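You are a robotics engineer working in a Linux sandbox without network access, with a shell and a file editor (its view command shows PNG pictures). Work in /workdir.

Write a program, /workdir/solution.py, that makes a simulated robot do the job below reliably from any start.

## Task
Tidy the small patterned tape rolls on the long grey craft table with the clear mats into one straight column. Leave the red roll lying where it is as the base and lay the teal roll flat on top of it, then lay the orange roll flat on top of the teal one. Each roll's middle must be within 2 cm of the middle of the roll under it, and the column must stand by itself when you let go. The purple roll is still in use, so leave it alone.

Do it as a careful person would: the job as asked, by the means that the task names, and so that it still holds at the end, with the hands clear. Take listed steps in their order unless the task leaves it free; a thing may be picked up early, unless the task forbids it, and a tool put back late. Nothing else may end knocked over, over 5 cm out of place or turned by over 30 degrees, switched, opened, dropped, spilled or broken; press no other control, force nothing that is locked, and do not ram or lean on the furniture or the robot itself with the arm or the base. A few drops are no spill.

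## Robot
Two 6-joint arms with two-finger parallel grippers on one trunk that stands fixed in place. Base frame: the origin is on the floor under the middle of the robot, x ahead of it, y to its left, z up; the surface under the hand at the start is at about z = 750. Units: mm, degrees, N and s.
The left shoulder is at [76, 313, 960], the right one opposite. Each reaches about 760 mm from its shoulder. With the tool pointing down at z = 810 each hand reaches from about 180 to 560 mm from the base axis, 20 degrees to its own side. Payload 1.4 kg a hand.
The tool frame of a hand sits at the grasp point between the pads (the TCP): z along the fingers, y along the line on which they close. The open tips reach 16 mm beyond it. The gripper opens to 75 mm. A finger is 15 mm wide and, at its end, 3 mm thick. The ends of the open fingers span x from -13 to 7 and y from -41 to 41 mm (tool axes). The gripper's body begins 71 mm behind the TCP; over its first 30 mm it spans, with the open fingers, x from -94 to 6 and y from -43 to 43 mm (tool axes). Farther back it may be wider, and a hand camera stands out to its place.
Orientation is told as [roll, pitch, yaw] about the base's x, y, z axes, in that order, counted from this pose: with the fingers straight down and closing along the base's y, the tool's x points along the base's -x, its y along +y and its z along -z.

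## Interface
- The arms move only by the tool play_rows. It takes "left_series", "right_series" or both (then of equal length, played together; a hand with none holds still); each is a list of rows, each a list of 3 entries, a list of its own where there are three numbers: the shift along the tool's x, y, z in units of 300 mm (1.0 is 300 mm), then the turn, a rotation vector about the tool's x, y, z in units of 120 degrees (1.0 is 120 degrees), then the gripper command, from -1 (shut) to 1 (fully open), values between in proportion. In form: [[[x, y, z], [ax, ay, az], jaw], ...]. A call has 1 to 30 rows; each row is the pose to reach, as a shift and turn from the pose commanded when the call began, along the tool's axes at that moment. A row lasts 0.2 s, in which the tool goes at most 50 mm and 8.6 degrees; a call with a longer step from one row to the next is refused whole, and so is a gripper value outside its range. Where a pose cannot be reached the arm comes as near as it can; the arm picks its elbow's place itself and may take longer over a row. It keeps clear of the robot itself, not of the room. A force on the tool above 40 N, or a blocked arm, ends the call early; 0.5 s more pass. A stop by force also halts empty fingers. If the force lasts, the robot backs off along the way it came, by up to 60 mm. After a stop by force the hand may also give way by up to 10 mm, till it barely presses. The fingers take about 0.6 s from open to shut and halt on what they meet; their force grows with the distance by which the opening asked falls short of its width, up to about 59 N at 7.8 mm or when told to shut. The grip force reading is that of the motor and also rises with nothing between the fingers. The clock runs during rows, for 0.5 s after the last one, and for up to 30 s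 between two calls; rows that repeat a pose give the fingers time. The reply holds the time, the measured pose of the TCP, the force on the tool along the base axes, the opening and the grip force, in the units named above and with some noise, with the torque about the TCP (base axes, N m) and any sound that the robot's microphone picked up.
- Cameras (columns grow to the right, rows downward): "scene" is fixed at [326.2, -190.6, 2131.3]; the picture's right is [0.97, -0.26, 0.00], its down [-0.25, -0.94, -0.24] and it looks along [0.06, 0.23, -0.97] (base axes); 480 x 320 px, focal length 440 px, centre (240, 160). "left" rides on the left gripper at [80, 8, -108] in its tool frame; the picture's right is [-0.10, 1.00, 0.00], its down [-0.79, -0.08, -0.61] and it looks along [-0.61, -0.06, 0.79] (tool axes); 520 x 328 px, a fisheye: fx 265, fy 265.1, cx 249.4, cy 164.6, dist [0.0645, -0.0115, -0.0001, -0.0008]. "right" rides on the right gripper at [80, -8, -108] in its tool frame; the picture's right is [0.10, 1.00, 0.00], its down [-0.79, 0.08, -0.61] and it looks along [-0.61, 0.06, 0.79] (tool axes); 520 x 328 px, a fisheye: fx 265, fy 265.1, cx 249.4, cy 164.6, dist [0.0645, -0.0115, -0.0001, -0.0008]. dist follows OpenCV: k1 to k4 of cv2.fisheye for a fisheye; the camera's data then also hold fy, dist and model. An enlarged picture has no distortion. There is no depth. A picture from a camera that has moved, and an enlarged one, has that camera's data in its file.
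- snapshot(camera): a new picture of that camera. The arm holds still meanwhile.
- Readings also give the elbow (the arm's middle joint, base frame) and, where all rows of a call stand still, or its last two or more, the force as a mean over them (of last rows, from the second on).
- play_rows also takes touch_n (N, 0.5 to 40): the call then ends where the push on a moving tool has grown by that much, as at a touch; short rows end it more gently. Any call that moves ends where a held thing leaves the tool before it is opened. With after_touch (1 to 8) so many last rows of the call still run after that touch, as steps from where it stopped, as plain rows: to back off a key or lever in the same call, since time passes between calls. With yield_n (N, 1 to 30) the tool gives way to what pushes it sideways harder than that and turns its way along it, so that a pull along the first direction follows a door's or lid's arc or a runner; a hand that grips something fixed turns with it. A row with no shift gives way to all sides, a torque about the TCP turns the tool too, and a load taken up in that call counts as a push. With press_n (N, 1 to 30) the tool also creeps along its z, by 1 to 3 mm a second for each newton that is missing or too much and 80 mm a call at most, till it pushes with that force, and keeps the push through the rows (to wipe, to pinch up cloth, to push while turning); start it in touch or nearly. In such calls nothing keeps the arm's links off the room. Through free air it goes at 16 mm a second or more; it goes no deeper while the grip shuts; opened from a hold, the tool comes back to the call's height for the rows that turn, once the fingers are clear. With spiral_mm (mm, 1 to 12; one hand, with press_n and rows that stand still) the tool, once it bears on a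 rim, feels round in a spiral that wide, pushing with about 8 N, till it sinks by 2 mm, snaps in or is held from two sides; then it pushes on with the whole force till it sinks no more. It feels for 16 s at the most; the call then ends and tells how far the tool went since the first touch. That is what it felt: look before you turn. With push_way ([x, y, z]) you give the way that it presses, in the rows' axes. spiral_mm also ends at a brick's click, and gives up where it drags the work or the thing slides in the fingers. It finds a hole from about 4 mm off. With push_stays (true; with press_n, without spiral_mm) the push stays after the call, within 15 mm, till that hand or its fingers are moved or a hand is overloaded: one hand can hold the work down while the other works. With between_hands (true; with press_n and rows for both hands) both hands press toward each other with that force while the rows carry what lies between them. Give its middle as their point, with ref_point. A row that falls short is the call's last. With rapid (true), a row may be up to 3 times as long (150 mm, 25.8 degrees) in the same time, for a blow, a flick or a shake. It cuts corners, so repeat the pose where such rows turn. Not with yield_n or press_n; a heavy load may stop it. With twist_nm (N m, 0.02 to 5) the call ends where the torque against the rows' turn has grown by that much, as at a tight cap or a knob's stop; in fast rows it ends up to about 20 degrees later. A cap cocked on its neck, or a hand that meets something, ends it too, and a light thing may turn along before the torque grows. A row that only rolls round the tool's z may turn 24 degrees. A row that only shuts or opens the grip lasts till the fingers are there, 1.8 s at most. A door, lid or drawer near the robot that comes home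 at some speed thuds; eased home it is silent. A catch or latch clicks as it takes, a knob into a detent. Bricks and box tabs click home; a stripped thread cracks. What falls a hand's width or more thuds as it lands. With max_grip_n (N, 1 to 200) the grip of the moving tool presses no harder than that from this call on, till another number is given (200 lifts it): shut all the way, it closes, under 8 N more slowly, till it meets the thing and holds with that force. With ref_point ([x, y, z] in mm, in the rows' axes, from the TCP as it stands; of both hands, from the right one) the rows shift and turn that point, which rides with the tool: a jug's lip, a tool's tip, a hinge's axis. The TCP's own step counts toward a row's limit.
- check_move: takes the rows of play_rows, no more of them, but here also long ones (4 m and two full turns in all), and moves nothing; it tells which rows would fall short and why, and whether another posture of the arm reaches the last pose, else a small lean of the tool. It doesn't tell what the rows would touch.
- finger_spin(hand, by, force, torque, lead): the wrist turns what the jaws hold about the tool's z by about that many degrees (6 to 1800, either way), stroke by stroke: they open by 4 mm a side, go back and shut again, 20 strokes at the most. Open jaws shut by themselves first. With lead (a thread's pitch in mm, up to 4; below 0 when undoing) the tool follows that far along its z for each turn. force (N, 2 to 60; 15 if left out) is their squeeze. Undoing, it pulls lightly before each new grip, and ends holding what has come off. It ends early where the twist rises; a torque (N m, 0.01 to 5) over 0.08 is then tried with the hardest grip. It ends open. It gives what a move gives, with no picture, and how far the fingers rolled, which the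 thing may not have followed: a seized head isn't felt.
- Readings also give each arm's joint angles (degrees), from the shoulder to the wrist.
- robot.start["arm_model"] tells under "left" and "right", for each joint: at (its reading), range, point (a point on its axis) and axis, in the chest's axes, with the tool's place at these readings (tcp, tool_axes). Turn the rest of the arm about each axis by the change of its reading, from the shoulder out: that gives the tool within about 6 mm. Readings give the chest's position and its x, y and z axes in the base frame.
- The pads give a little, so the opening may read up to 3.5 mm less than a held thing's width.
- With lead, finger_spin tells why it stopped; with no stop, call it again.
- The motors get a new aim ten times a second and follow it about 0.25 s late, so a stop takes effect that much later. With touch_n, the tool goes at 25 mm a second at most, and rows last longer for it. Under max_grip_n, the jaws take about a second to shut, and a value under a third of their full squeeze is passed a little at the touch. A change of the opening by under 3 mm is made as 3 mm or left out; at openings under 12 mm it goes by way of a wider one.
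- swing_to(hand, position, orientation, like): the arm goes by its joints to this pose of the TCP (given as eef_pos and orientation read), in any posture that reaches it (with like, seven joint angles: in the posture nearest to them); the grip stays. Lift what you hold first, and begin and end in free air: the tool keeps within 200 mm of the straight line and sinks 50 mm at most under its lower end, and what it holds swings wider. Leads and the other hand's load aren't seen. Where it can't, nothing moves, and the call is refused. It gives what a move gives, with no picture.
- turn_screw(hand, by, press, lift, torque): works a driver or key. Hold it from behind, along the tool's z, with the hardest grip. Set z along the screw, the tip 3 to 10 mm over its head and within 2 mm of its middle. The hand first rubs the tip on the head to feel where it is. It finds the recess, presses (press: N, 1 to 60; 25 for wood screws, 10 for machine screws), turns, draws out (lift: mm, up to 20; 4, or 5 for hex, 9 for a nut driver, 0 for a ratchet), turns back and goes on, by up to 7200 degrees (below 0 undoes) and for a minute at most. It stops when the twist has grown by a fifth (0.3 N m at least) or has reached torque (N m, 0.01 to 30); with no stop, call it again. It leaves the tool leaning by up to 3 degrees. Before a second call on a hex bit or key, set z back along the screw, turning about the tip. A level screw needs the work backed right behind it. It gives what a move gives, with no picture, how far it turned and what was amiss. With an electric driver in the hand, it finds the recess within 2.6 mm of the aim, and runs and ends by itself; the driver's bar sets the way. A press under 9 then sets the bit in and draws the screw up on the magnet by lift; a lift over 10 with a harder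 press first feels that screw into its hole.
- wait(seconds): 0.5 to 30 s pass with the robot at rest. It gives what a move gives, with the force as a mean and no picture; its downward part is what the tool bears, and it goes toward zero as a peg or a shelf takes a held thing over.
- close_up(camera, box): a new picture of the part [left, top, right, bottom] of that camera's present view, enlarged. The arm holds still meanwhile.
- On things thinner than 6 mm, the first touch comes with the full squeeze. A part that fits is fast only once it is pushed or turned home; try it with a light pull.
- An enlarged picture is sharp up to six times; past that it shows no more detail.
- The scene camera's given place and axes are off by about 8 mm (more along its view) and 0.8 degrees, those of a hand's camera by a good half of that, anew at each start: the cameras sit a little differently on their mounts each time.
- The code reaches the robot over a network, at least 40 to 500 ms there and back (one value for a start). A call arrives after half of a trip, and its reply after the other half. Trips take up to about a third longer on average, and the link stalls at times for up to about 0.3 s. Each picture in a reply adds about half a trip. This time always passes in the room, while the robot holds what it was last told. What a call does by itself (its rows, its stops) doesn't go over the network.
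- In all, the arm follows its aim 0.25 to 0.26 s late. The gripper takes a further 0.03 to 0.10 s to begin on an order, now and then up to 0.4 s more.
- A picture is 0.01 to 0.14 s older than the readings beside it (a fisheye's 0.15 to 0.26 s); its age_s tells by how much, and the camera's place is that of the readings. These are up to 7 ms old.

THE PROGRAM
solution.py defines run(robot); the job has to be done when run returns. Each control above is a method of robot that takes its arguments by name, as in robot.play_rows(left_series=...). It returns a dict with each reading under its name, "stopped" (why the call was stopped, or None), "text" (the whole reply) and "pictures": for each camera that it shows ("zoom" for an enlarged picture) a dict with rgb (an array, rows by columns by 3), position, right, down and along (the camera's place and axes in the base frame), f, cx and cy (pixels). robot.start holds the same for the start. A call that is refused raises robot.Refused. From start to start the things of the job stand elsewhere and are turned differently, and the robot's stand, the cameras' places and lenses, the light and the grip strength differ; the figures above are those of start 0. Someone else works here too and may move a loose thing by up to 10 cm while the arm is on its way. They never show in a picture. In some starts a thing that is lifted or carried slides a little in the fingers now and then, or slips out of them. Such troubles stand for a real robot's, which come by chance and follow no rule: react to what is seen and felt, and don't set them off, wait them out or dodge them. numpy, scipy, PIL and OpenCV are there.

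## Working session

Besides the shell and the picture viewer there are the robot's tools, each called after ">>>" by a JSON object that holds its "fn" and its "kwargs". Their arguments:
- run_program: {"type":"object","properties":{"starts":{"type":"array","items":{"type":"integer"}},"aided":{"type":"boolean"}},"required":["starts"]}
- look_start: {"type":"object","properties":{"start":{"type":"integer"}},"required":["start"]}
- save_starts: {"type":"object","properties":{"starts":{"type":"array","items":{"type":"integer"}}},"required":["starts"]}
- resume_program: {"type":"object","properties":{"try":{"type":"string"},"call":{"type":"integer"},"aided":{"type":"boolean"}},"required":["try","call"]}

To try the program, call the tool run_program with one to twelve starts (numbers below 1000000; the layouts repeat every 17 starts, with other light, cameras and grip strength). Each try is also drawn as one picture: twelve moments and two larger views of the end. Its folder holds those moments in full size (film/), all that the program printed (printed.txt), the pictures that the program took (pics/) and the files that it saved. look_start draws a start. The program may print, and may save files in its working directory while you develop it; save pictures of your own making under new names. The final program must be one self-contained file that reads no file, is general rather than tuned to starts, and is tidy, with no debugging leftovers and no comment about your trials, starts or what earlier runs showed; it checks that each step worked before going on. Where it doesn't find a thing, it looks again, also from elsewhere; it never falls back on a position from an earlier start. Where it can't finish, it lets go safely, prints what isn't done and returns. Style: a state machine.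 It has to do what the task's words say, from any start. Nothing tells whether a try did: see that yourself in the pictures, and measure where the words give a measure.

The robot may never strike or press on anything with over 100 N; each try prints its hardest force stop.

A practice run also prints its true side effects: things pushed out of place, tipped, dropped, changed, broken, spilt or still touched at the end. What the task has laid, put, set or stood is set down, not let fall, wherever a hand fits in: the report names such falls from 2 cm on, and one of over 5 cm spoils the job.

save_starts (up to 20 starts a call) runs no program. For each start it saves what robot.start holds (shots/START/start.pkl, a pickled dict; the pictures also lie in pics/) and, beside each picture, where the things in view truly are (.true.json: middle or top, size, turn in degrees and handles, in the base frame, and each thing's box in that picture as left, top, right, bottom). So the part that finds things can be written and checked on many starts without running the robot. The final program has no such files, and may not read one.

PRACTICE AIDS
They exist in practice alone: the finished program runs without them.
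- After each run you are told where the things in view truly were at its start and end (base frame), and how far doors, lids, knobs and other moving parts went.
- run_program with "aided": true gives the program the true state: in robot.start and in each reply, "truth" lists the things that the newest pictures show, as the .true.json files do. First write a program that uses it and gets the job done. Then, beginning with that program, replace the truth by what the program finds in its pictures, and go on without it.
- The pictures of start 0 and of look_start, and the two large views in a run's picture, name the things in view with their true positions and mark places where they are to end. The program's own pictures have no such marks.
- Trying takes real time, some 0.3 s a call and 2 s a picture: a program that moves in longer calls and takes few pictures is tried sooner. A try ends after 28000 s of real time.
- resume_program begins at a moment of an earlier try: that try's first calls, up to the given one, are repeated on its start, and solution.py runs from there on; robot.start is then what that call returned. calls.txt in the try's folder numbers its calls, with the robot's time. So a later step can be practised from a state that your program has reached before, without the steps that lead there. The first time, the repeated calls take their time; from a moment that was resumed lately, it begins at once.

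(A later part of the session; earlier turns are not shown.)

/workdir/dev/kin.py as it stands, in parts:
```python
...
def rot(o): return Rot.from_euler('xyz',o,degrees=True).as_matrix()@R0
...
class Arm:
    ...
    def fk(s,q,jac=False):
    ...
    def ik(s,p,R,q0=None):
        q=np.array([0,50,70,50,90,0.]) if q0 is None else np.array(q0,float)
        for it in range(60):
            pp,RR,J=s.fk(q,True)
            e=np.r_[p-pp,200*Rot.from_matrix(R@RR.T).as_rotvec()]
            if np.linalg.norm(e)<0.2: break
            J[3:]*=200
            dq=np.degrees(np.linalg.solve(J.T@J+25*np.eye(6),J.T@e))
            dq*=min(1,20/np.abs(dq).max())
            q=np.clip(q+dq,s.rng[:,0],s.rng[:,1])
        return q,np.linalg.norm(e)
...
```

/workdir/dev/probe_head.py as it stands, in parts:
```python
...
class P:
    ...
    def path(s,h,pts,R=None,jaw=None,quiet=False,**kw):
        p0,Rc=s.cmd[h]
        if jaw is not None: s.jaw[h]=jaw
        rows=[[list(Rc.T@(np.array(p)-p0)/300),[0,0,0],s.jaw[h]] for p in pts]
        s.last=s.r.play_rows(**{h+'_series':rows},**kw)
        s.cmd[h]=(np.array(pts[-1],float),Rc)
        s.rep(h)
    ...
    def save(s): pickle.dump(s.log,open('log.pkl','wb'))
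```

View /workdir/m1.png

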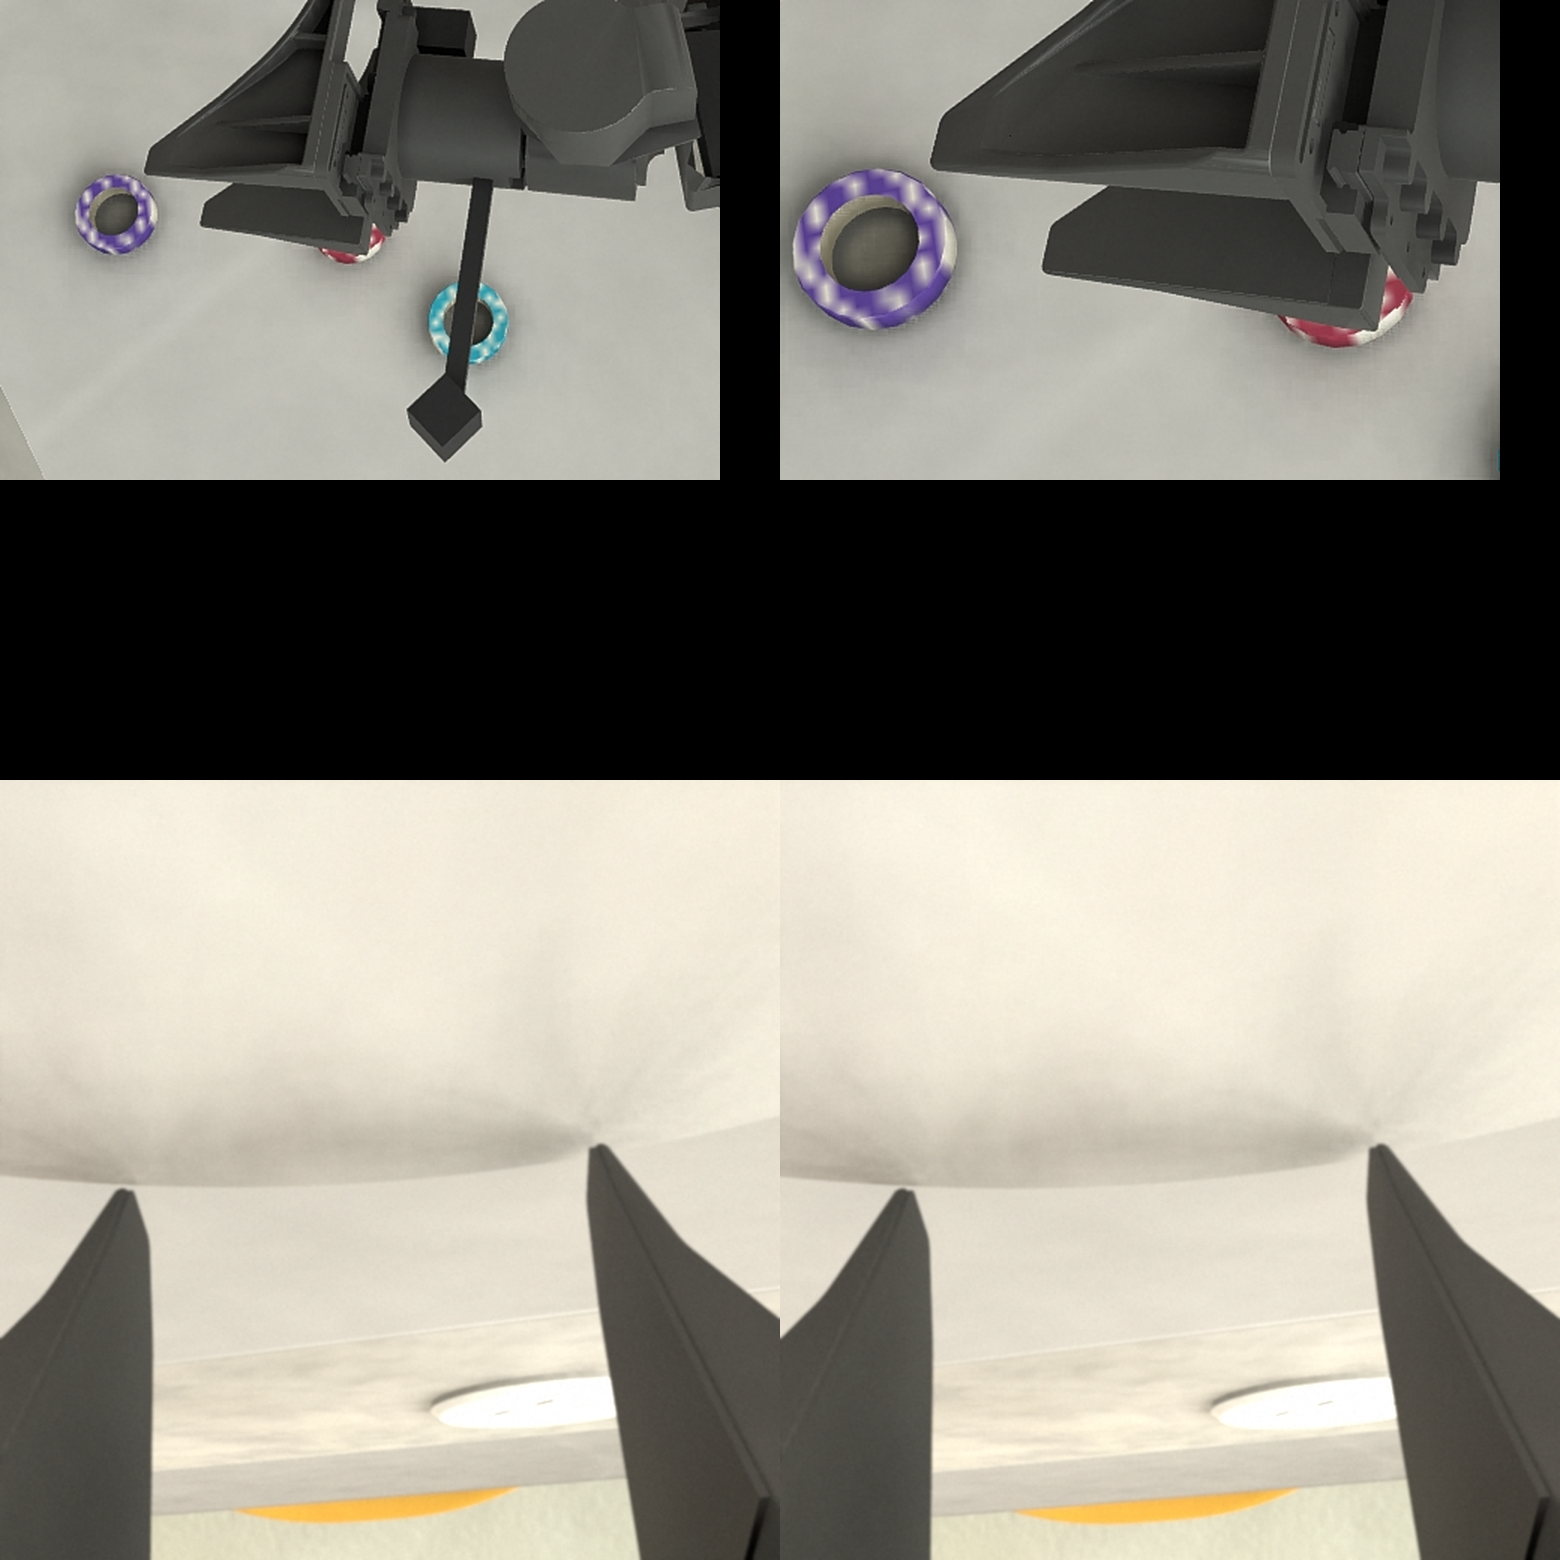

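```bash
cd /workdir; cat > dev/fric.py <<'EOF'
import sys; sys.path.insert(0,'dev')
from kin import *
np.set_printoptions(linewidth=200,suppress=True,precision=2)
L=pickle.load(open(sys.argv[1],'rb'))
st=L[0][1]; A={h:Arm(st,h) for h in ('left','right')}
prev=None
for e in L[1:]:
    if e[0]!='move': continue
    _,r,h,(pc,Rc)=e; a=A[h]
    qj=np.array(r[h+'_joint angles'])[[0,1,3,4,5,6]]
    qr,_=a.ik(np.array(r[h+'_eef_pos']),rot(r[h+'_orientation']),qj)
    qc,_=a.ik(pc,Rc,qj)
    print(pc,'q',qr,'dq',(qr-prev) if prev is not None else '', 'err',qr-qc); prev=qr
EOF
sed -i 's/if np.linalg.norm(e)<0.2: break/if np.linalg.norm(e)<0.01: break/' dev/kin.py; python3 dev/fric.py runs/004_start12/log.pkl | cut -c1-200
```

```text
[ 560.   70. 1000.] q [ 18.71  18.98 113.61 -31.35  69.14  -3.58] dq  err [-0.12 -0.64  0.4   0.77 -0.03  0.26]
[ 560.   70. 1000.] q [ 24.37  20.97 122.27 -43.28  74.66 -92.46] dq [  5.66   1.99   8.66 -11.93   5.52 -88.87] err [-0.23 -0.33 -0.63  0.55 -0.18  0.28]
[ 560.   70. 1000.] q [ 18.95  19.74 113.64 -32.38  69.52  -4.16] dq [-5.42 -1.23 -8.63 10.9  -5.14 88.29] err [ 0.12  0.13  0.42 -0.26  0.36 -0.31]
[600. 200. 850.] q [10.72 49.08 66.61 33.61 90.07  0.27] dq [ -8.23  29.34 -47.03  65.99  20.54   4.44] err [ 0.18 -0.27  0.35 -0.78 -0.21 -0.19]
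[600. 200. 850.] q [10.71 49.1  66.56 33.65 90.06  0.26] dq [-0.01  0.02 -0.05  0.04 -0.01 -0.01] err [ 0.17 -0.25  0.3  -0.75 -0.21 -0.2 ]
[600. 200. 850.] q [10.7  49.12 66.51 33.67 90.06  0.26] dq [-0.    0.03 -0.05  0.02 -0.   -0.  ] err [ 0.16 -0.22  0.25 -0.73 -0.21 -0.21]
[600. 200. 847.] q [10.69 49.22 66.44 33.74 90.05  0.25] dq [-0.01  0.1  -0.08  0.08 -0.01 -0.01] err [ 0.16 -0.3  -0.21 -0.09 -0.22 -0.21]
[600. 200. 844.] q [10.69 49.14 66.69 33.27 90.1   0.33] dq [-0.01 -0.08  0.26 -0.47  0.05  0.08] err [ 0.15 -0.56 -0.33 -0.01 -0.17 -0.13]
[600. 200. 841.] q [10.64 49.22 66.85 33.04 90.08  0.29] dq [-0.05  0.08  0.16 -0.24 -0.02 -0.04] err [ 0.1  -0.66 -0.54  0.3  -0.19 -0.17]
[600. 200. 838.] q [10.66 49.31 67.62 32.18 90.09  0.31] dq [ 0.02  0.09  0.77 -0.86  0.01  0.02] err [ 0.13 -0.77 -0.12 -0.02 -0.18 -0.15]
[600. 200. 835.] q [10.59 49.5  67.93 31.77 90.05  0.25] dq [-0.07  0.2   0.31 -0.41 -0.04 -0.06] err [ 0.05 -0.77 -0.15  0.12 -0.22 -0.22]
[600. 200. 832.] q [10.61 49.73 68.31 31.07 90.12  0.35] dq [ 0.02  0.22  0.38 -0.7   0.06  0.11] err [ 0.07 -0.75 -0.1  -0.05 -0.16 -0.11]
[600. 200. 835.] q [10.6  49.73 68.32 31.05 90.11  0.34] dq [-0.01  0.    0.02 -0.02 -0.01 -0.01] err [ 0.06 -0.54  0.25 -0.6  -0.16 -0.12]
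[600. 200. 838.] q [10.62 49.71 68.36 31.03 90.12  0.35] dq [ 0.01 -0.02  0.04 -0.02  0.01  0.01] err [ 0.08 -0.37  0.63 -1.16 -0.16 -0.11]
[600. 200. 841.] q [10.68 49.66 68.29 31.75 90.1   0.33] dq [ 0.06 -0.05 -0.07  0.72 -0.02 -0.03] err [ 0.14 -0.22  0.91 -0.98 -0.18 -0.14]
[600. 200. 844.] q [10.58 49.63 68.14 32.23 90.1   0.33] dq [-0.1  -0.02 -0.15  0.48  0.    0.  ] err [ 0.05 -0.06  1.12 -1.06 -0.18 -0.13]
[600. 200. 847.] q [10.59 49.75 67.48 32.97 90.1   0.34] dq [ 0.01  0.12 -0.66  0.74  0.    0.01] err [ 0.05  0.24  0.83 -0.87 -0.17 -0.13]
[600. 200. 850.] q [10.63 49.74 67.39 33.37 90.07  0.28] dq [ 0.04 -0.02 -0.09  0.41 -0.03 -0.05] err [ 0.09  0.39  1.13 -1.02 -0.21 -0.18]
[600. 200. 853.] q [10.64 49.73 66.86 34.01 90.12  0.38] dq [ 0.01 -0.01 -0.53  0.64  0.05  0.09] err [ 0.1   0.55  1.   -0.94 -0.15 -0.09]
[597. 200. 853.] q [10.62 48.89 67.74 33.87 90.06  0.27] dq [-0.02 -0.84  0.88 -0.14 -0.06 -0.1 ] err [ 0.02  0.49  0.46 -0.45 -0.24 -0.24]
[594. 200. 853.] q [10.63 48.27 69.11 33.42 90.06  0.28] dq [ 0.01 -0.62  1.37 -0.45  0.    0.01] err [-0.04  0.65  0.44 -0.29 -0.27 -0.29]
[591. 200. 853.] q [10.66 47.46 70.38 32.96 90.08  0.31] dq [ 0.03 -0.81  1.28 -0.46  0.01  0.03] err [-0.07  0.59  0.36 -0.16 -0.29 -0.32]
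[588. 200. 853.] q [10.73 46.53 71.98 32.29 90.11  0.37] dq [ 0.07 -0.93  1.6  -0.67  0.03  0.06] err [-0.07  0.4   0.64 -0.24 -0.29 -0.31]
[585. 200. 853.] q [10.78 46.09 72.76 31.95 90.18  0.5 ] dq [ 0.05 -0.43  0.77 -0.34  0.07  0.13] err [-0.08  0.7   0.12 -0.02 -0.25 -0.24]
[582. 200. 853.] q [10.77 45.29 74.19 31.33 90.08  0.49] dq [-0.01 -0.8   1.43 -0.63 -0.1  -0.01] err [-0.16  0.61  0.28 -0.1  -0.39 -0.31]
[585. 200. 853.] q [10.72 45.42 73.88 31.4  90.06  0.45] dq [-0.05  0.14 -0.3   0.07 -0.02 -0.04] err [-0.14  0.03  1.24 -0.58 -0.38 -0.29]
[588. 200. 853.] q [10.73 45.52 72.48 31.71 90.07  0.45] dq [ 0.01  0.09 -1.4   0.31  0.01  0.  ] err [-0.07 -0.61  1.13 -0.83 -0.33 -0.23]
[591. 200. 853.] q [10.66 45.98 71.01 32.3  90.09  0.48] dq [-0.07  0.47 -1.46  0.59  0.02  0.03] err [-0.07 -0.88  0.99 -0.81 -0.28 -0.15]
[594. 200. 853.] q [10.65 46.6  69.71 32.88 90.09  0.47] dq [-0.01  0.62 -1.3   0.58 -0.   -0.01] err [-0.01 -1.02  1.04 -0.83 -0.25 -0.1 ]
[597. 200. 853.] q [10.56 47.36 68.52 33.42 90.09  0.48] dq [-0.09  0.75 -1.19  0.54  0.    0.01] err [-0.04 -1.04  1.24 -0.9  -0.21 -0.04]
[600. 200. 853.] q [10.6  48.08 67.27 33.86 90.11  0.51] dq [ 0.04  0.72 -1.26  0.44  0.02  0.03] err [ 0.06 -1.1   1.4  -1.1  -0.16  0.05]
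[603. 200. 853.] q [10.63 48.95 65.76 34.49 90.07  0.45] dq [ 0.03  0.88 -1.5   0.63 -0.04 -0.06] err [ 0.15 -1.03  1.35 -1.12 -0.17  0.04]
[603. 197. 853.] q [10.77 49.08 65.32 34.8  90.15  0.58] dq [ 0.15  0.13 -0.44  0.31  0.08  0.13] err [-0.04 -1.05  1.19 -0.93 -0.26 -0.12]
[603. 194. 853.] q [11.02 49.14 65.19 34.87 90.28  0.79] dq [ 0.25  0.05 -0.12  0.07  0.13  0.21] err [-0.12 -1.16  1.35 -1.   -0.3  -0.2 ]
[603. 191. 853.] q [11.34 49.32 64.85 35.04 90.44  1.06] dq [ 0.32  0.18 -0.34  0.17  0.16  0.27] err [-0.13 -1.15  1.31 -0.97 -0.3  -0.21]
[603. 188. 853.] q [11.71 49.67 64.37 35.27 90.62  1.38] dq [ 0.36  0.35 -0.49  0.24  0.18  0.31] err [-0.1  -0.97  1.14 -0.88 -0.28 -0.18]
[603. 185. 853.] q [12.   49.71 64.19 35.41 90.77  1.63] dq [ 0.29  0.05 -0.18  0.13  0.15  0.25] err [-0.13 -1.1   1.28 -0.9  -0.3  -0.21]
[603. 182. 853.] q [12.32 49.92 63.96 35.44 90.94  1.91] dq [ 0.32  0.2  -0.23  0.03  0.16  0.28] err [-0.14 -1.08  1.39 -1.02 -0.3  -0.22]
[603. 185. 853.] q [12.22 49.95 63.92 35.44 90.94  1.91] dq [-0.1   0.03 -0.04  0.    0.    0.  ] err [ 0.09 -0.86  1.02 -0.86 -0.13  0.06]
[603. 188. 853.] q [12.05 49.95 63.87 35.49 90.9   1.84] dq [-0.18  0.01 -0.06  0.05 -0.04 -0.07] err [ 0.24 -0.68  0.64 -0.66 -0.01  0.28]
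[603. 191. 853.] q [11.64 49.91 64.   35.41 90.84  1.58] dq [-0.4  -0.05  0.13 -0.08 -0.05 -0.26] err [ 0.17 -0.56  0.46 -0.6   0.1   0.31]
[603. 194. 853.] q [11.32 49.86 64.27 35.29 90.78  1.31] dq [-0.32 -0.05  0.27 -0.12 -0.07 -0.27] err [ 0.18 -0.44  0.43 -0.58  0.2   0.32]
[603. 197. 853.] q [10.93 49.81 64.89 35.11 90.77  0.97] dq [-0.39 -0.05  0.62 -0.17 -0.01 -0.34] err [ 0.12 -0.33  0.76 -0.62  0.36  0.27]
[603. 200. 853.] q [10.65 49.81 64.97 35.13 90.63  0.73] dq [-0.28 -0.    0.08  0.01 -0.14 -0.24] err [ 0.17 -0.18  0.56 -0.48  0.39  0.32]
[603. 203. 853.] q [10.25 49.77 65.77 34.77 90.43  0.39] dq [-0.4  -0.04  0.8  -0.36 -0.2  -0.35] err [ 0.11 -0.07  1.09 -0.72  0.35  0.27]
[600. 200. 830.] q [10.44 49.62 69.28 30.1  90.48  0.46] dq [ 0.19 -0.15  3.51 -4.66  0.05  0.07] err [-0.1  -1.    0.66 -0.67  0.21 -0.01]
[600. 200. 745.] q [10.41 56.98 73.3  18.93 90.47  0.44] dq [ -0.02   7.36   4.01 -11.18  -0.01  -0.02] err [-0.13 -1.88 -0.34  1.43  0.19 -0.03]
[600. 200. 745.] q [10.46 56.99 73.29 18.93 90.59  0.47] dq [ 0.04  0.01 -0.01  0.01  0.12  0.04] err [-0.08 -1.88 -0.35  1.43  0.32  0.01]
[600. 200. 830.] q [10.56 51.3  68.92 30.29 90.58  0.48] dq [ 0.1  -5.69 -4.36 11.35 -0.01  0.01] err [ 0.02  0.68  0.31 -0.48  0.31  0.02]
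[600. 200. 745.] q [10.5  57.08 73.01 19.21 90.56  0.43] dq [ -0.06   5.78   4.09 -11.07  -0.02  -0.06] err [-0.04 -1.79 -0.62  1.71  0.29 -0.04]
[600. 200. 745.] q [10.48 56.98 73.22 19.01 90.6   0.49] dq [-0.02 -0.1   0.2  -0.21  0.04  0.06] err [-0.06 -1.88 -0.42  1.51  0.33  0.03]
[600. 200. 830.] q [10.52 50.74 70.19 29.58 90.56  0.45] dq [ 0.04 -6.24 -3.03 10.57 -0.04 -0.04] err [-0.02  0.12  1.57 -1.19  0.29 -0.02]
```

```bash
cd /workdir; cat > dev/fric.py <<'EOF'
import sys; sys.path.insert(0,'dev')
from kin import *
np.set_printoptions(linewidth=200,suppress=True,precision=2)
L=pickle.load(open(sys.argv[1],'rb'))
st=L[0][1]; A={h:Arm(st,h) for h in ('left','right')}
prev=None
for e in L[1:]:
    if e[0]!='move': continue
    _,r,h,(pc,Rc)=e; a=A[h]
    qr=np.array(r[h+'_joint angles'])[[0,1,3,4,5,6]]
    qc,_=a.ik(pc,Rc,qr)
    p,R=a.fk(qr)
    print(pc,'dq',(qr-prev) if prev is not None else '', 'err',qr-qc, 'fk',np.round(p-r[h+'_eef_pos'],1)); prev=qr
EOF
python3 dev/fric.py runs/004_start12/log.pkl | cut -c1-200 | awk 'NR<28 || NR>44'
```

```text
[ 560.   70. 1000.] dq  err [-0.13 -0.61  0.38  0.62 -0.06  0.25] fk [ 0.2 -0.1  0.5]
[ 560.   70. 1000.] dq [  5.7   2.    8.6 -11.7   5.5 -88.9] err [-0.2  -0.3  -0.7   0.63 -0.24  0.24] fk [-0.  -0.5 -0. ]
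[ 560.   70. 1000.] dq [-5.4 -1.2 -8.6 10.8 -5.  88.3] err [ 0.17  0.19  0.38 -0.28  0.44 -0.35] fk [ 0.1 -0.3 -0.2]
[600. 200. 850.] dq [ -8.3  29.3 -47.   66.   20.5   4.5] err [ 0.16 -0.25  0.34 -0.79 -0.17 -0.16] fk [ 0.1  0.2 -0.1]
[600. 200. 850.] dq [0. 0. 0. 0. 0. 0.] err [ 0.16 -0.25  0.34 -0.79 -0.17 -0.16] fk [ 0.   0.1 -0.2]
[600. 200. 850.] dq [0. 0. 0. 0. 0. 0.] err [ 0.16 -0.25  0.34 -0.79 -0.17 -0.16] fk [-0.1  0.1 -0.2]
[600. 200. 847.] dq [0.  0.1 0.  0.  0.  0. ] err [ 0.16 -0.32 -0.05 -0.24 -0.17 -0.16] fk [-0.2  0.1 -0.5]
[600. 200. 844.] dq [ 0.  -0.1  0.1 -0.4  0.   0. ] err [ 0.16 -0.6  -0.32 -0.08 -0.17 -0.16] fk [ 0.3 -0.2  0.4]
[600. 200. 841.] dq [-0.1  0.1  0.3 -0.3  0.   0. ] err [ 0.06 -0.68 -0.39  0.16 -0.17 -0.16] fk [-0.1  0.5 -0.5]
[600. 200. 838.] dq [ 0.1  0.1  0.7 -0.8  0.   0. ] err [ 0.16 -0.77 -0.04 -0.09 -0.17 -0.16] fk [-0.1 -0.3 -0.3]
[600. 200. 835.] dq [-0.1  0.2  0.3 -0.4  0.   0. ] err [ 0.06 -0.77 -0.08  0.05 -0.17 -0.16] fk [-0.1  0.  -0.3]
[600. 200. 832.] dq [ 0.   0.2  0.4 -0.7  0.   0. ] err [ 0.06 -0.78 -0.01 -0.12 -0.17 -0.16] fk [-0.1  0.2 -0.2]
[600. 200. 835.] dq [ 0.   0.  -0.1  0.1  0.   0. ] err [ 0.06 -0.57  0.22 -0.55 -0.17 -0.16] fk [-0.   0.   0.3]
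[600. 200. 838.] dq [ 0.   0.   0.1 -0.1  0.   0. ] err [ 0.06 -0.37  0.66 -1.19 -0.17 -0.16] fk [-0.   0.2 -0.1]
[600. 200. 841.] dq [ 0.1  0.  -0.2  0.8  0.   0. ] err [ 0.16 -0.18  0.82 -0.94 -0.17 -0.16] fk [ 0.2 -0.2  0.1]
[600. 200. 844.] dq [-0.1  0.  -0.1  0.5  0.   0. ] err [ 0.06  0.    1.08 -0.98 -0.17 -0.16] fk [-0.2 -0.1 -0.5]
[600. 200. 847.] dq [ 0.   0.  -0.5  0.6  0.   0. ] err [ 0.06  0.18  0.95 -0.94 -0.17 -0.16] fk [-0.2  0.  -0.1]
[600. 200. 850.] dq [ 0.   0.  -0.1  0.4  0.   0. ] err [ 0.06  0.35  1.24 -1.09 -0.17 -0.16] fk [-0.1  0.4 -0.2]
[600. 200. 853.] dq [ 0.   0.  -0.7  0.8  0.   0. ] err [ 0.06  0.52  0.93 -0.86 -0.17 -0.16] fk [0.1 0.4 0.5]
[597. 200. 853.] dq [ 0.  -0.9  1.  -0.3  0.   0. ] err [-0.    0.41  0.51 -0.52 -0.2  -0.22] fk [0.2 0.2 0.6]
[594. 200. 853.] dq [ 0.  -0.5  1.3 -0.4  0.   0. ] err [-0.07  0.68  0.43 -0.31 -0.24 -0.27] fk [ 0.1  0.4 -0.2]
[591. 200. 853.] dq [ 0.1 -0.8  1.2 -0.4  0.   0.1] err [-0.03  0.63  0.28 -0.12 -0.27 -0.23] fk [ 0.1 -0.4  0. ]
[588. 200. 853.] dq [ 0.  -1.   1.7 -0.8  0.   0. ] err [-0.09  0.38  0.66 -0.34 -0.3  -0.28] fk [0.4 0.1 0.3]
[585. 200. 853.] dq [ 0.1 -0.4  0.8 -0.3  0.   0. ] err [-0.06  0.71  0.16 -0.07 -0.33 -0.34] fk [-0.1 -0.4 -0.2]
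[582. 200. 853.] dq [ 0.  -0.8  1.4 -0.6  0.   0.1] err [-0.13  0.62  0.3  -0.13 -0.37 -0.3 ] fk [-0.  -0.2 -0.2]
[585. 200. 853.] dq [-0.1  0.1 -0.3  0.1  0.   0. ] err [-0.16  0.01  1.26 -0.57 -0.33 -0.24] fk [-0.   0.3  0.1]
[588. 200. 853.] dq [ 0.   0.1 -1.3  0.2  0.   0. ] err [-0.09 -0.62  1.26 -0.94 -0.3  -0.18] fk [-0.1  0.3 -0.4]
[603. 203. 853.] dq [-0.3  0.   0.8 -0.4 -0.2 -0.3] err [ 0.16 -0.04  1.02 -0.69  0.32  0.28] fk [ 0.  -0.6  0.1]
[600. 200. 830.] dq [ 0.1 -0.1  3.5 -4.6  0.1  0. ] err [-0.14 -0.92  0.58 -0.57  0.23 -0.06] fk [-0.1  0.5 -0.4]
[600. 200. 745.] dq [  0.    7.3   4.1 -11.3   0.    0. ] err [-0.14 -1.87 -0.34  1.4   0.23 -0.06] fk [ 0.1  0.2 -0.1]
[600. 200. 745.] dq [0.  0.  0.  0.  0.  0.1] err [-0.14 -1.87 -0.34  1.4   0.23  0.04] fk [ 0.1  0.3 -0.1]
[600. 200. 830.] dq [ 0.1 -5.7 -4.4 11.4  0.  -0.1] err [-0.04  0.68  0.28 -0.47  0.23 -0.06] fk [0.1 0.4 0.1]
[600. 200. 745.] dq [  0.    5.8   4.2 -11.2   0.    0. ] err [-0.04 -1.77 -0.54  1.6   0.23 -0.06] fk [-0.2 -0.1 -0.5]
[600. 200. 745.] dq [ 0.  -0.1  0.1  0.   0.   0. ] err [-0.04 -1.87 -0.44  1.6   0.23 -0.06] fk [-0.4 -0.4 -0.2]
[600. 200. 830.] dq [ 0.  -6.2 -3.  10.4  0.   0. ] err [-0.04  0.18  1.58 -1.27  0.23 -0.06] fk [ 0.1  0.  -0.5]
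```

>>> {"fn": "save_starts", "kwargs": {"starts": [17,18,19,20,21,22,23,24,25,26,27,28,29,30,31,32,33,34,35,36]}}

```text
shots/17: start.pkl, pics/000_scene.true.json, pics/000_right.true.json, pics/000_left.true.json
shots/18: start.pkl, pics/000_scene.true.json, pics/000_right.true.json, pics/000_left.true.json
shots/19: start.pkl, pics/000_scene.true.json, pics/000_right.true.json, pics/000_left.true.json
shots/20: start.pkl, pics/000_scene.true.json, pics/000_right.true.json, pics/000_left.true.json
shots/21: start.pkl, pics/000_scene.true.json, pics/000_right.true.json, pics/000_left.true.json
shots/22: start.pkl, pics/000_scene.true.json, pics/000_right.true.json, pics/000_left.true.json
shots/23: start.pkl, pics/000_scene.true.json, pics/000_right.true.json, pics/000_left.true.json
shots/24: start.pkl, pics/000_scene.true.json, pics/000_right.true.json, pics/000_left.true.json
shots/25: start.pkl, pics/000_scene.true.json, pics/000_right.true.json, pics/000_left.true.json
shots/26: start.pkl, pics/000_scene.true.json, pics/000_right.true.json, pics/000_left.true.json
shots/27: start.pkl, pics/000_scene.true.json, pics/000_right.true.json, pics/000_left.true.json
shots/28: start.pkl, pics/000_scene.true.json, pics/000_right.true.json, pics/000_left.true.json
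shots/29: start.pkl, pics/000_scene.true.json, pics/000_right.true.json, pics/000_left.true.json
shots/30: start.pkl, pics/000_scene.true.json, pics/000_right.true.json, pics/000_left.true.json
shots/31: start.pkl, pics/000_scene.true.json, pics/000_right.true.json, pics/000_left.true.json
shots/32: start.pkl, pics/000_scene.true.json, pics/000_right.true.json, pics/000_left.true.json
shots/33: start.pkl, pics/000_scene.true.json, pics/000_right.true.json, pics/000_left.true.json
shots/34: start.pkl, pics/000_scene.true.json, pics/000_right.true.json, pics/000_left.true.json
shots/35: start.pkl, pics/000_scene.true.json, pics/000_right.true.json, pics/000_left.true.json
shots/36: start.pkl, pics/000_scene.true.json, pics/000_right.true.json, pics/000_left.true.json
```

>>> {"fn": "save_starts", "kwargs": {"starts": [37,38,39,40,41,42,43,44,45,46,47,48,49,50,51,52,53,54,55,56]}}

```text
shots/37: start.pkl, pics/000_scene.true.json, pics/000_right.true.json, pics/000_left.true.json
shots/38: start.pkl, pics/000_scene.true.json, pics/000_right.true.json, pics/000_left.true.json
shots/39: start.pkl, pics/000_scene.true.json, pics/000_right.true.json, pics/000_left.true.json
shots/40: start.pkl, pics/000_scene.true.json, pics/000_right.true.json, pics/000_left.true.json
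shots/41: start.pkl, pics/000_scene.true.json, pics/000_right.true.json, pics/000_left.true.json
shots/42: start.pkl, pics/000_scene.true.json, pics/000_right.true.json, pics/000_left.true.json
shots/43: start.pkl, pics/000_scene.true.json, pics/000_right.true.json, pics/000_left.true.json
shots/44: start.pkl, pics/000_scene.true.json, pics/000_right.true.json, pics/000_left.true.json
shots/45: start.pkl, pics/000_scene.true.json, pics/000_right.true.json, pics/000_left.true.json
shots/46: start.pkl, pics/000_scene.true.json, pics/000_right.true.json, pics/000_left.true.json
shots/47: start.pkl, pics/000_scene.true.json, pics/000_right.true.json, pics/000_left.true.json
shots/48: start.pkl, pics/000_scene.true.json, pics/000_right.true.json, pics/000_left.true.json
shots/49: start.pkl, pics/000_scene.true.json, pics/000_right.true.json, pics/000_left.true.json
shots/50: start.pkl, pics/000_scene.true.json, pics/000_right.true.json, pics/000_left.true.json
shots/51: start.pkl, pics/000_scene.true.json, pics/000_right.true.json, pics/000_left.true.json
shots/52: start.pkl, pics/000_scene.true.json, pics/000_right.true.json, pics/000_left.true.json
shots/53: start.pkl, pics/000_scene.true.json, pics/000_right.true.json, pics/000_left.true.json
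shots/54: start.pkl, pics/000_scene.true.json, pics/000_right.true.json, pics/000_left.true.json
shots/55: start.pkl, pics/000_scene.true.json, pics/000_right.true.json, pics/000_left.true.json
shots/56: start.pkl, pics/000_scene.true.json, pics/000_right.true.json, pics/000_left.true.json
```

```bash
cd /workdir; cat > dev/colours.py <<'EOF'
import pickle, json, numpy as np, cv2
from PIL import Image
np.set_printoptions(linewidth=200,suppress=True,precision=1)
names=['teal','red','orange','purple']
rows=[]; stats=[]
for i in range(57):
    s=pickle.load(open(f'shots/{i}/start.pkl','rb'))
    T=[t for t in json.load(open(f'shots/{i}/pics/000_scene.true.json'))['things'] if t['name']=='washi tape']
    if len(T)!=4: print(i,'only',len(T)); continue
    tiles=[]
    line=f'{i:2d}'
    for c in ('scene','right','left'):
        rgb=s['pictures'][c]['rgb']
        g=rgb.reshape(-1,3).astype(float); b=g[g.sum(1)>np.percentile(g.sum(1),65)]
        line+=f' {c} {np.median(b,0)}'
        TT=[t for t in json.load(open(f'shots/{i}/pics/000_{c}.true.json'))['things'] if t['name']=='washi tape']
        for t0 in T:
            m=[t for t in TT if t['centre']==t0['centre']]
            tile=np.zeros((40,40,3),np.uint8)
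            if m:
                l,tp,r,bt=m[0]['box']; cx,cy=(l+r)/2,(tp+bt)/2; w=max(r-l,bt-tp)*1.3
                tile=cv2.warpAffine(rgb,np.array([[40/w,0,20-cx*40/w],[0,40/w,20-cy*40/w]]),(40,40))
            tiles.append(tile)
    row=np.hstack(tiles); cv2.putText(row,str(i),(0,12),0,0.45,(255,255,0),1); rows.append(row)
    print(line)
while len(rows)%3: rows.append(rows[0]*0)
n=len(rows)//3
Image.fromarray(np.hstack([np.vstack(rows[k*n:k*n+n]) for k in range(3)])).save('m1.png')
EOF
python3 dev/colours.py
```

```text
Traceback (most recent call last):
  File "/workdir/dev/colours.py", line 21, in <module>
    l,tp,r,bt=m[0]['box']; cx,cy=(l+r)/2,(tp+bt)/2; w=max(r-l,bt-tp)*1.3
              ~~~~^^^^^^^
KeyError: 'box'
```

View /workdir/m1.png

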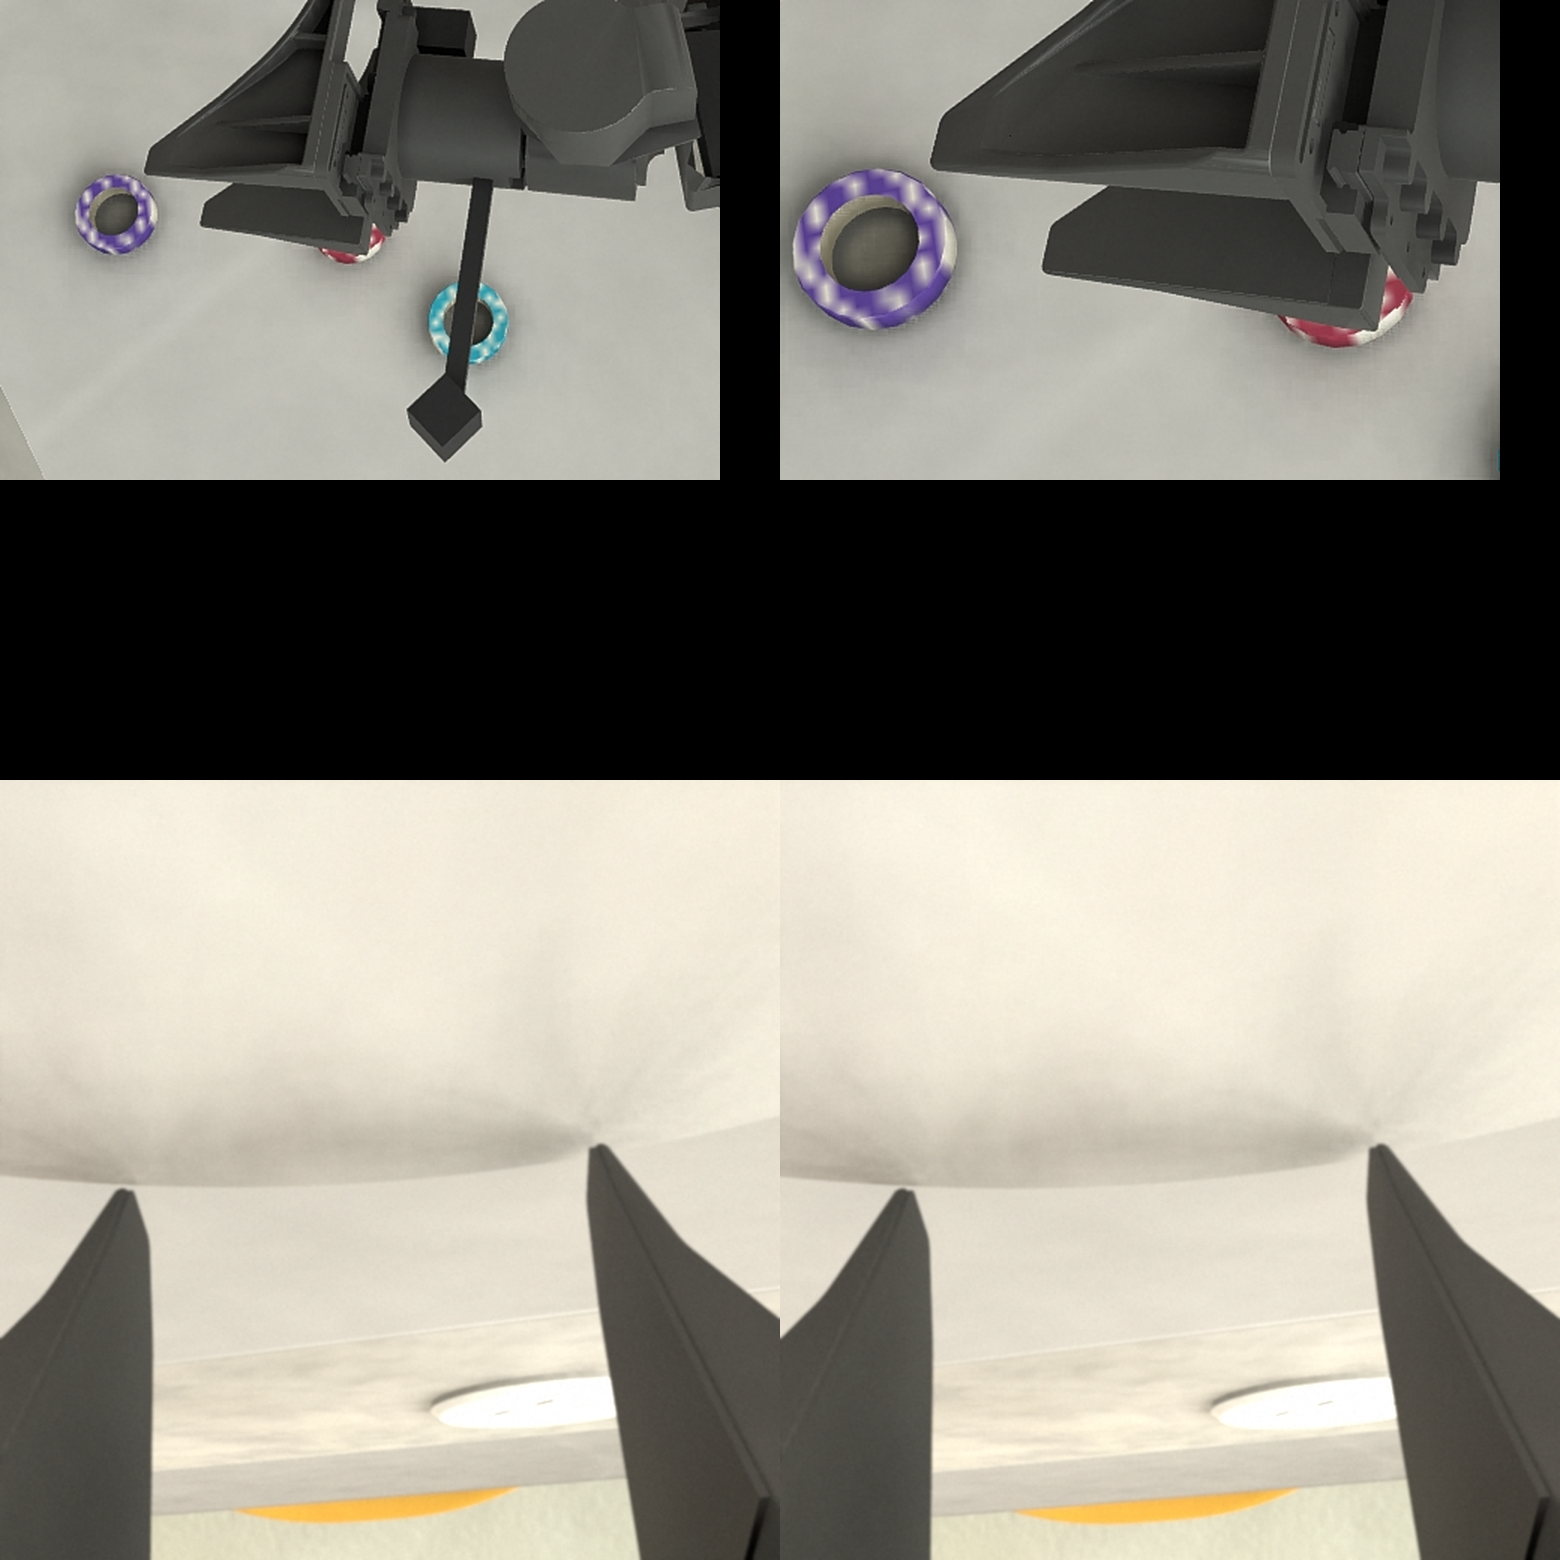

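```bash
cd /workdir; sed -i "s/if t\['centre'\]==t0\['centre'\]\]/if t['centre']==t0['centre'] and 'box' in t]/" dev/colours.py; python3 dev/colours.py | sed 's/\. / /g; s/\.\]/]/g' | awk '{printf "%s%s", $0, (NR%2?" | ":"\n")}'
```

```text
 0 scene [232 239 243] right [190 198 202] left [200 212 216] |  1 scene [194 204 203] right [160 173 173] left [178 182 178]
 2 scene [195 206 220] right [155 164 172] left [157 161 165] |  3 scene [219 218 206] right [254 254 250] left [196 191 180]
 4 scene [218 220 213] right [255 255 255] left [170 168 162] |  5 scene [179 177 173] right [191 187 180] left [198 196 193]
 6 scene [174 171 169] right [203 188 176] left [189 191 187] |  7 scene [229 231 234] right [220 224 223] left [222 227 232]
 8 scene [238 241 238] right [214 212 203] left [217 219 221] |  9 scene [192 206 213] right [217 223 228] left [216 219 227]
10 scene [197 205 207] right [181 196 204] left [197 199 200] | 11 scene [236 244 243] right [221 229 232] left [207 210 209]
12 scene [186 186 176] right [202 195 180] left [255 251 234] | 13 scene [223 222 214] right [224 225 224] left [247 241 231]
14 scene [204 195 184] right [194 192 182] left [208 201 186] | 15 scene [224 220 216] right [195 201 204] left [210 211 211]
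16 scene [207 205 194] right [194 199 192] left [212 210 198] | 17 scene [207 200 185] right [211 207 194] left [168 171 164]
18 scene [202 198 193] right [192 190 185] left [190 187 180] | 19 scene [196 204 213] right [185 192 202] left [161 164 168]
20 scene [189 183 173] right [176 179 176] left [177 173 166] | 21 scene [196 200 203] right [227 240 242] left [206 213 216]
22 scene [176 172 173] right [200 202 200] left [183 184 182] | 23 scene [192 185 174] right [178 182 180] left [177 180 178]
24 scene [179 186 199] right [228 231 241] left [195 205 217] | 25 scene [240 240 235] right [213 217 218] left [173 180 182]
26 scene [192 201 211] right [189 207 225] left [231 243 254] | 27 scene [199 194 180] right [200 188 171] left [205 199 183]
28 scene [222 220 217] right [213 207 204] left [215 212 204] | 29 scene [210 198 182] right [200 201 190] left [150 146 137]
30 scene [252 252 237] right [228 235 229] left [196 205 201] | 31 scene [204 204 192] right [211 198 182] left [213 220 212]
32 scene [175 180 178] right [207 208 204] left [173 178 177] | 33 scene [218 221 220] right [188 186 184] left [183 181 175]
34 scene [201 204 200] right [186 189 185] left [165 167 161] | 35 scene [182 191 195] right [171 182 189] left [158 164 167]
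36 scene [196 201 196] right [185 190 187] left [174 173 165] | 37 scene [196 191 181] right [195 189 179] left [167 162 149]
38 scene [209 209 204] right [230 221 211] left [178 179 175] | 39 scene [175 171 165] right [209 202 196] left [196 190 178]
40 scene [228 220 205] right [214 210 196] left [252 253 236] | 41 scene [214 201 197] right [204 196 190] left [201 193 187]
42 scene [217 225 222] right [216 210 200] left [227 227 222] | 43 scene [209 208 206] right [166 167 165] left [193 176 166]
44 scene [201 214 213] right [207 212 205] left [171 193 196] | 45 scene [215 218 209] right [186 191 187] left [164 161 148]
46 scene [196 193 186] right [182 184 182] left [174 168 164] | 47 scene [221 217 208] right [254 243 229] left [196 181 169]
48 scene [183 179 180] right [178 181 184] left [178 187 195] | 49 scene [200 201 203] right [174 177 180] left [179 178 181]
50 scene [221 223 212] right [234 219 201] left [254 253 236] | 51 scene [232 229 211] right [221 223 223] left [176 184 188]
52 scene [180 177 166] right [195 197 189] left [154 150 139] | 53 scene [221 226 219] right [181 185 182] left [155 162 158]
54 scene [216 205 186] right [204 200 187] left [214 212 197] | 55 scene [180 184 186] right [243 245 246] left [164 173 179]
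56 scene [236 228 215] right [248 242 225] left [214 227 224] | 
```

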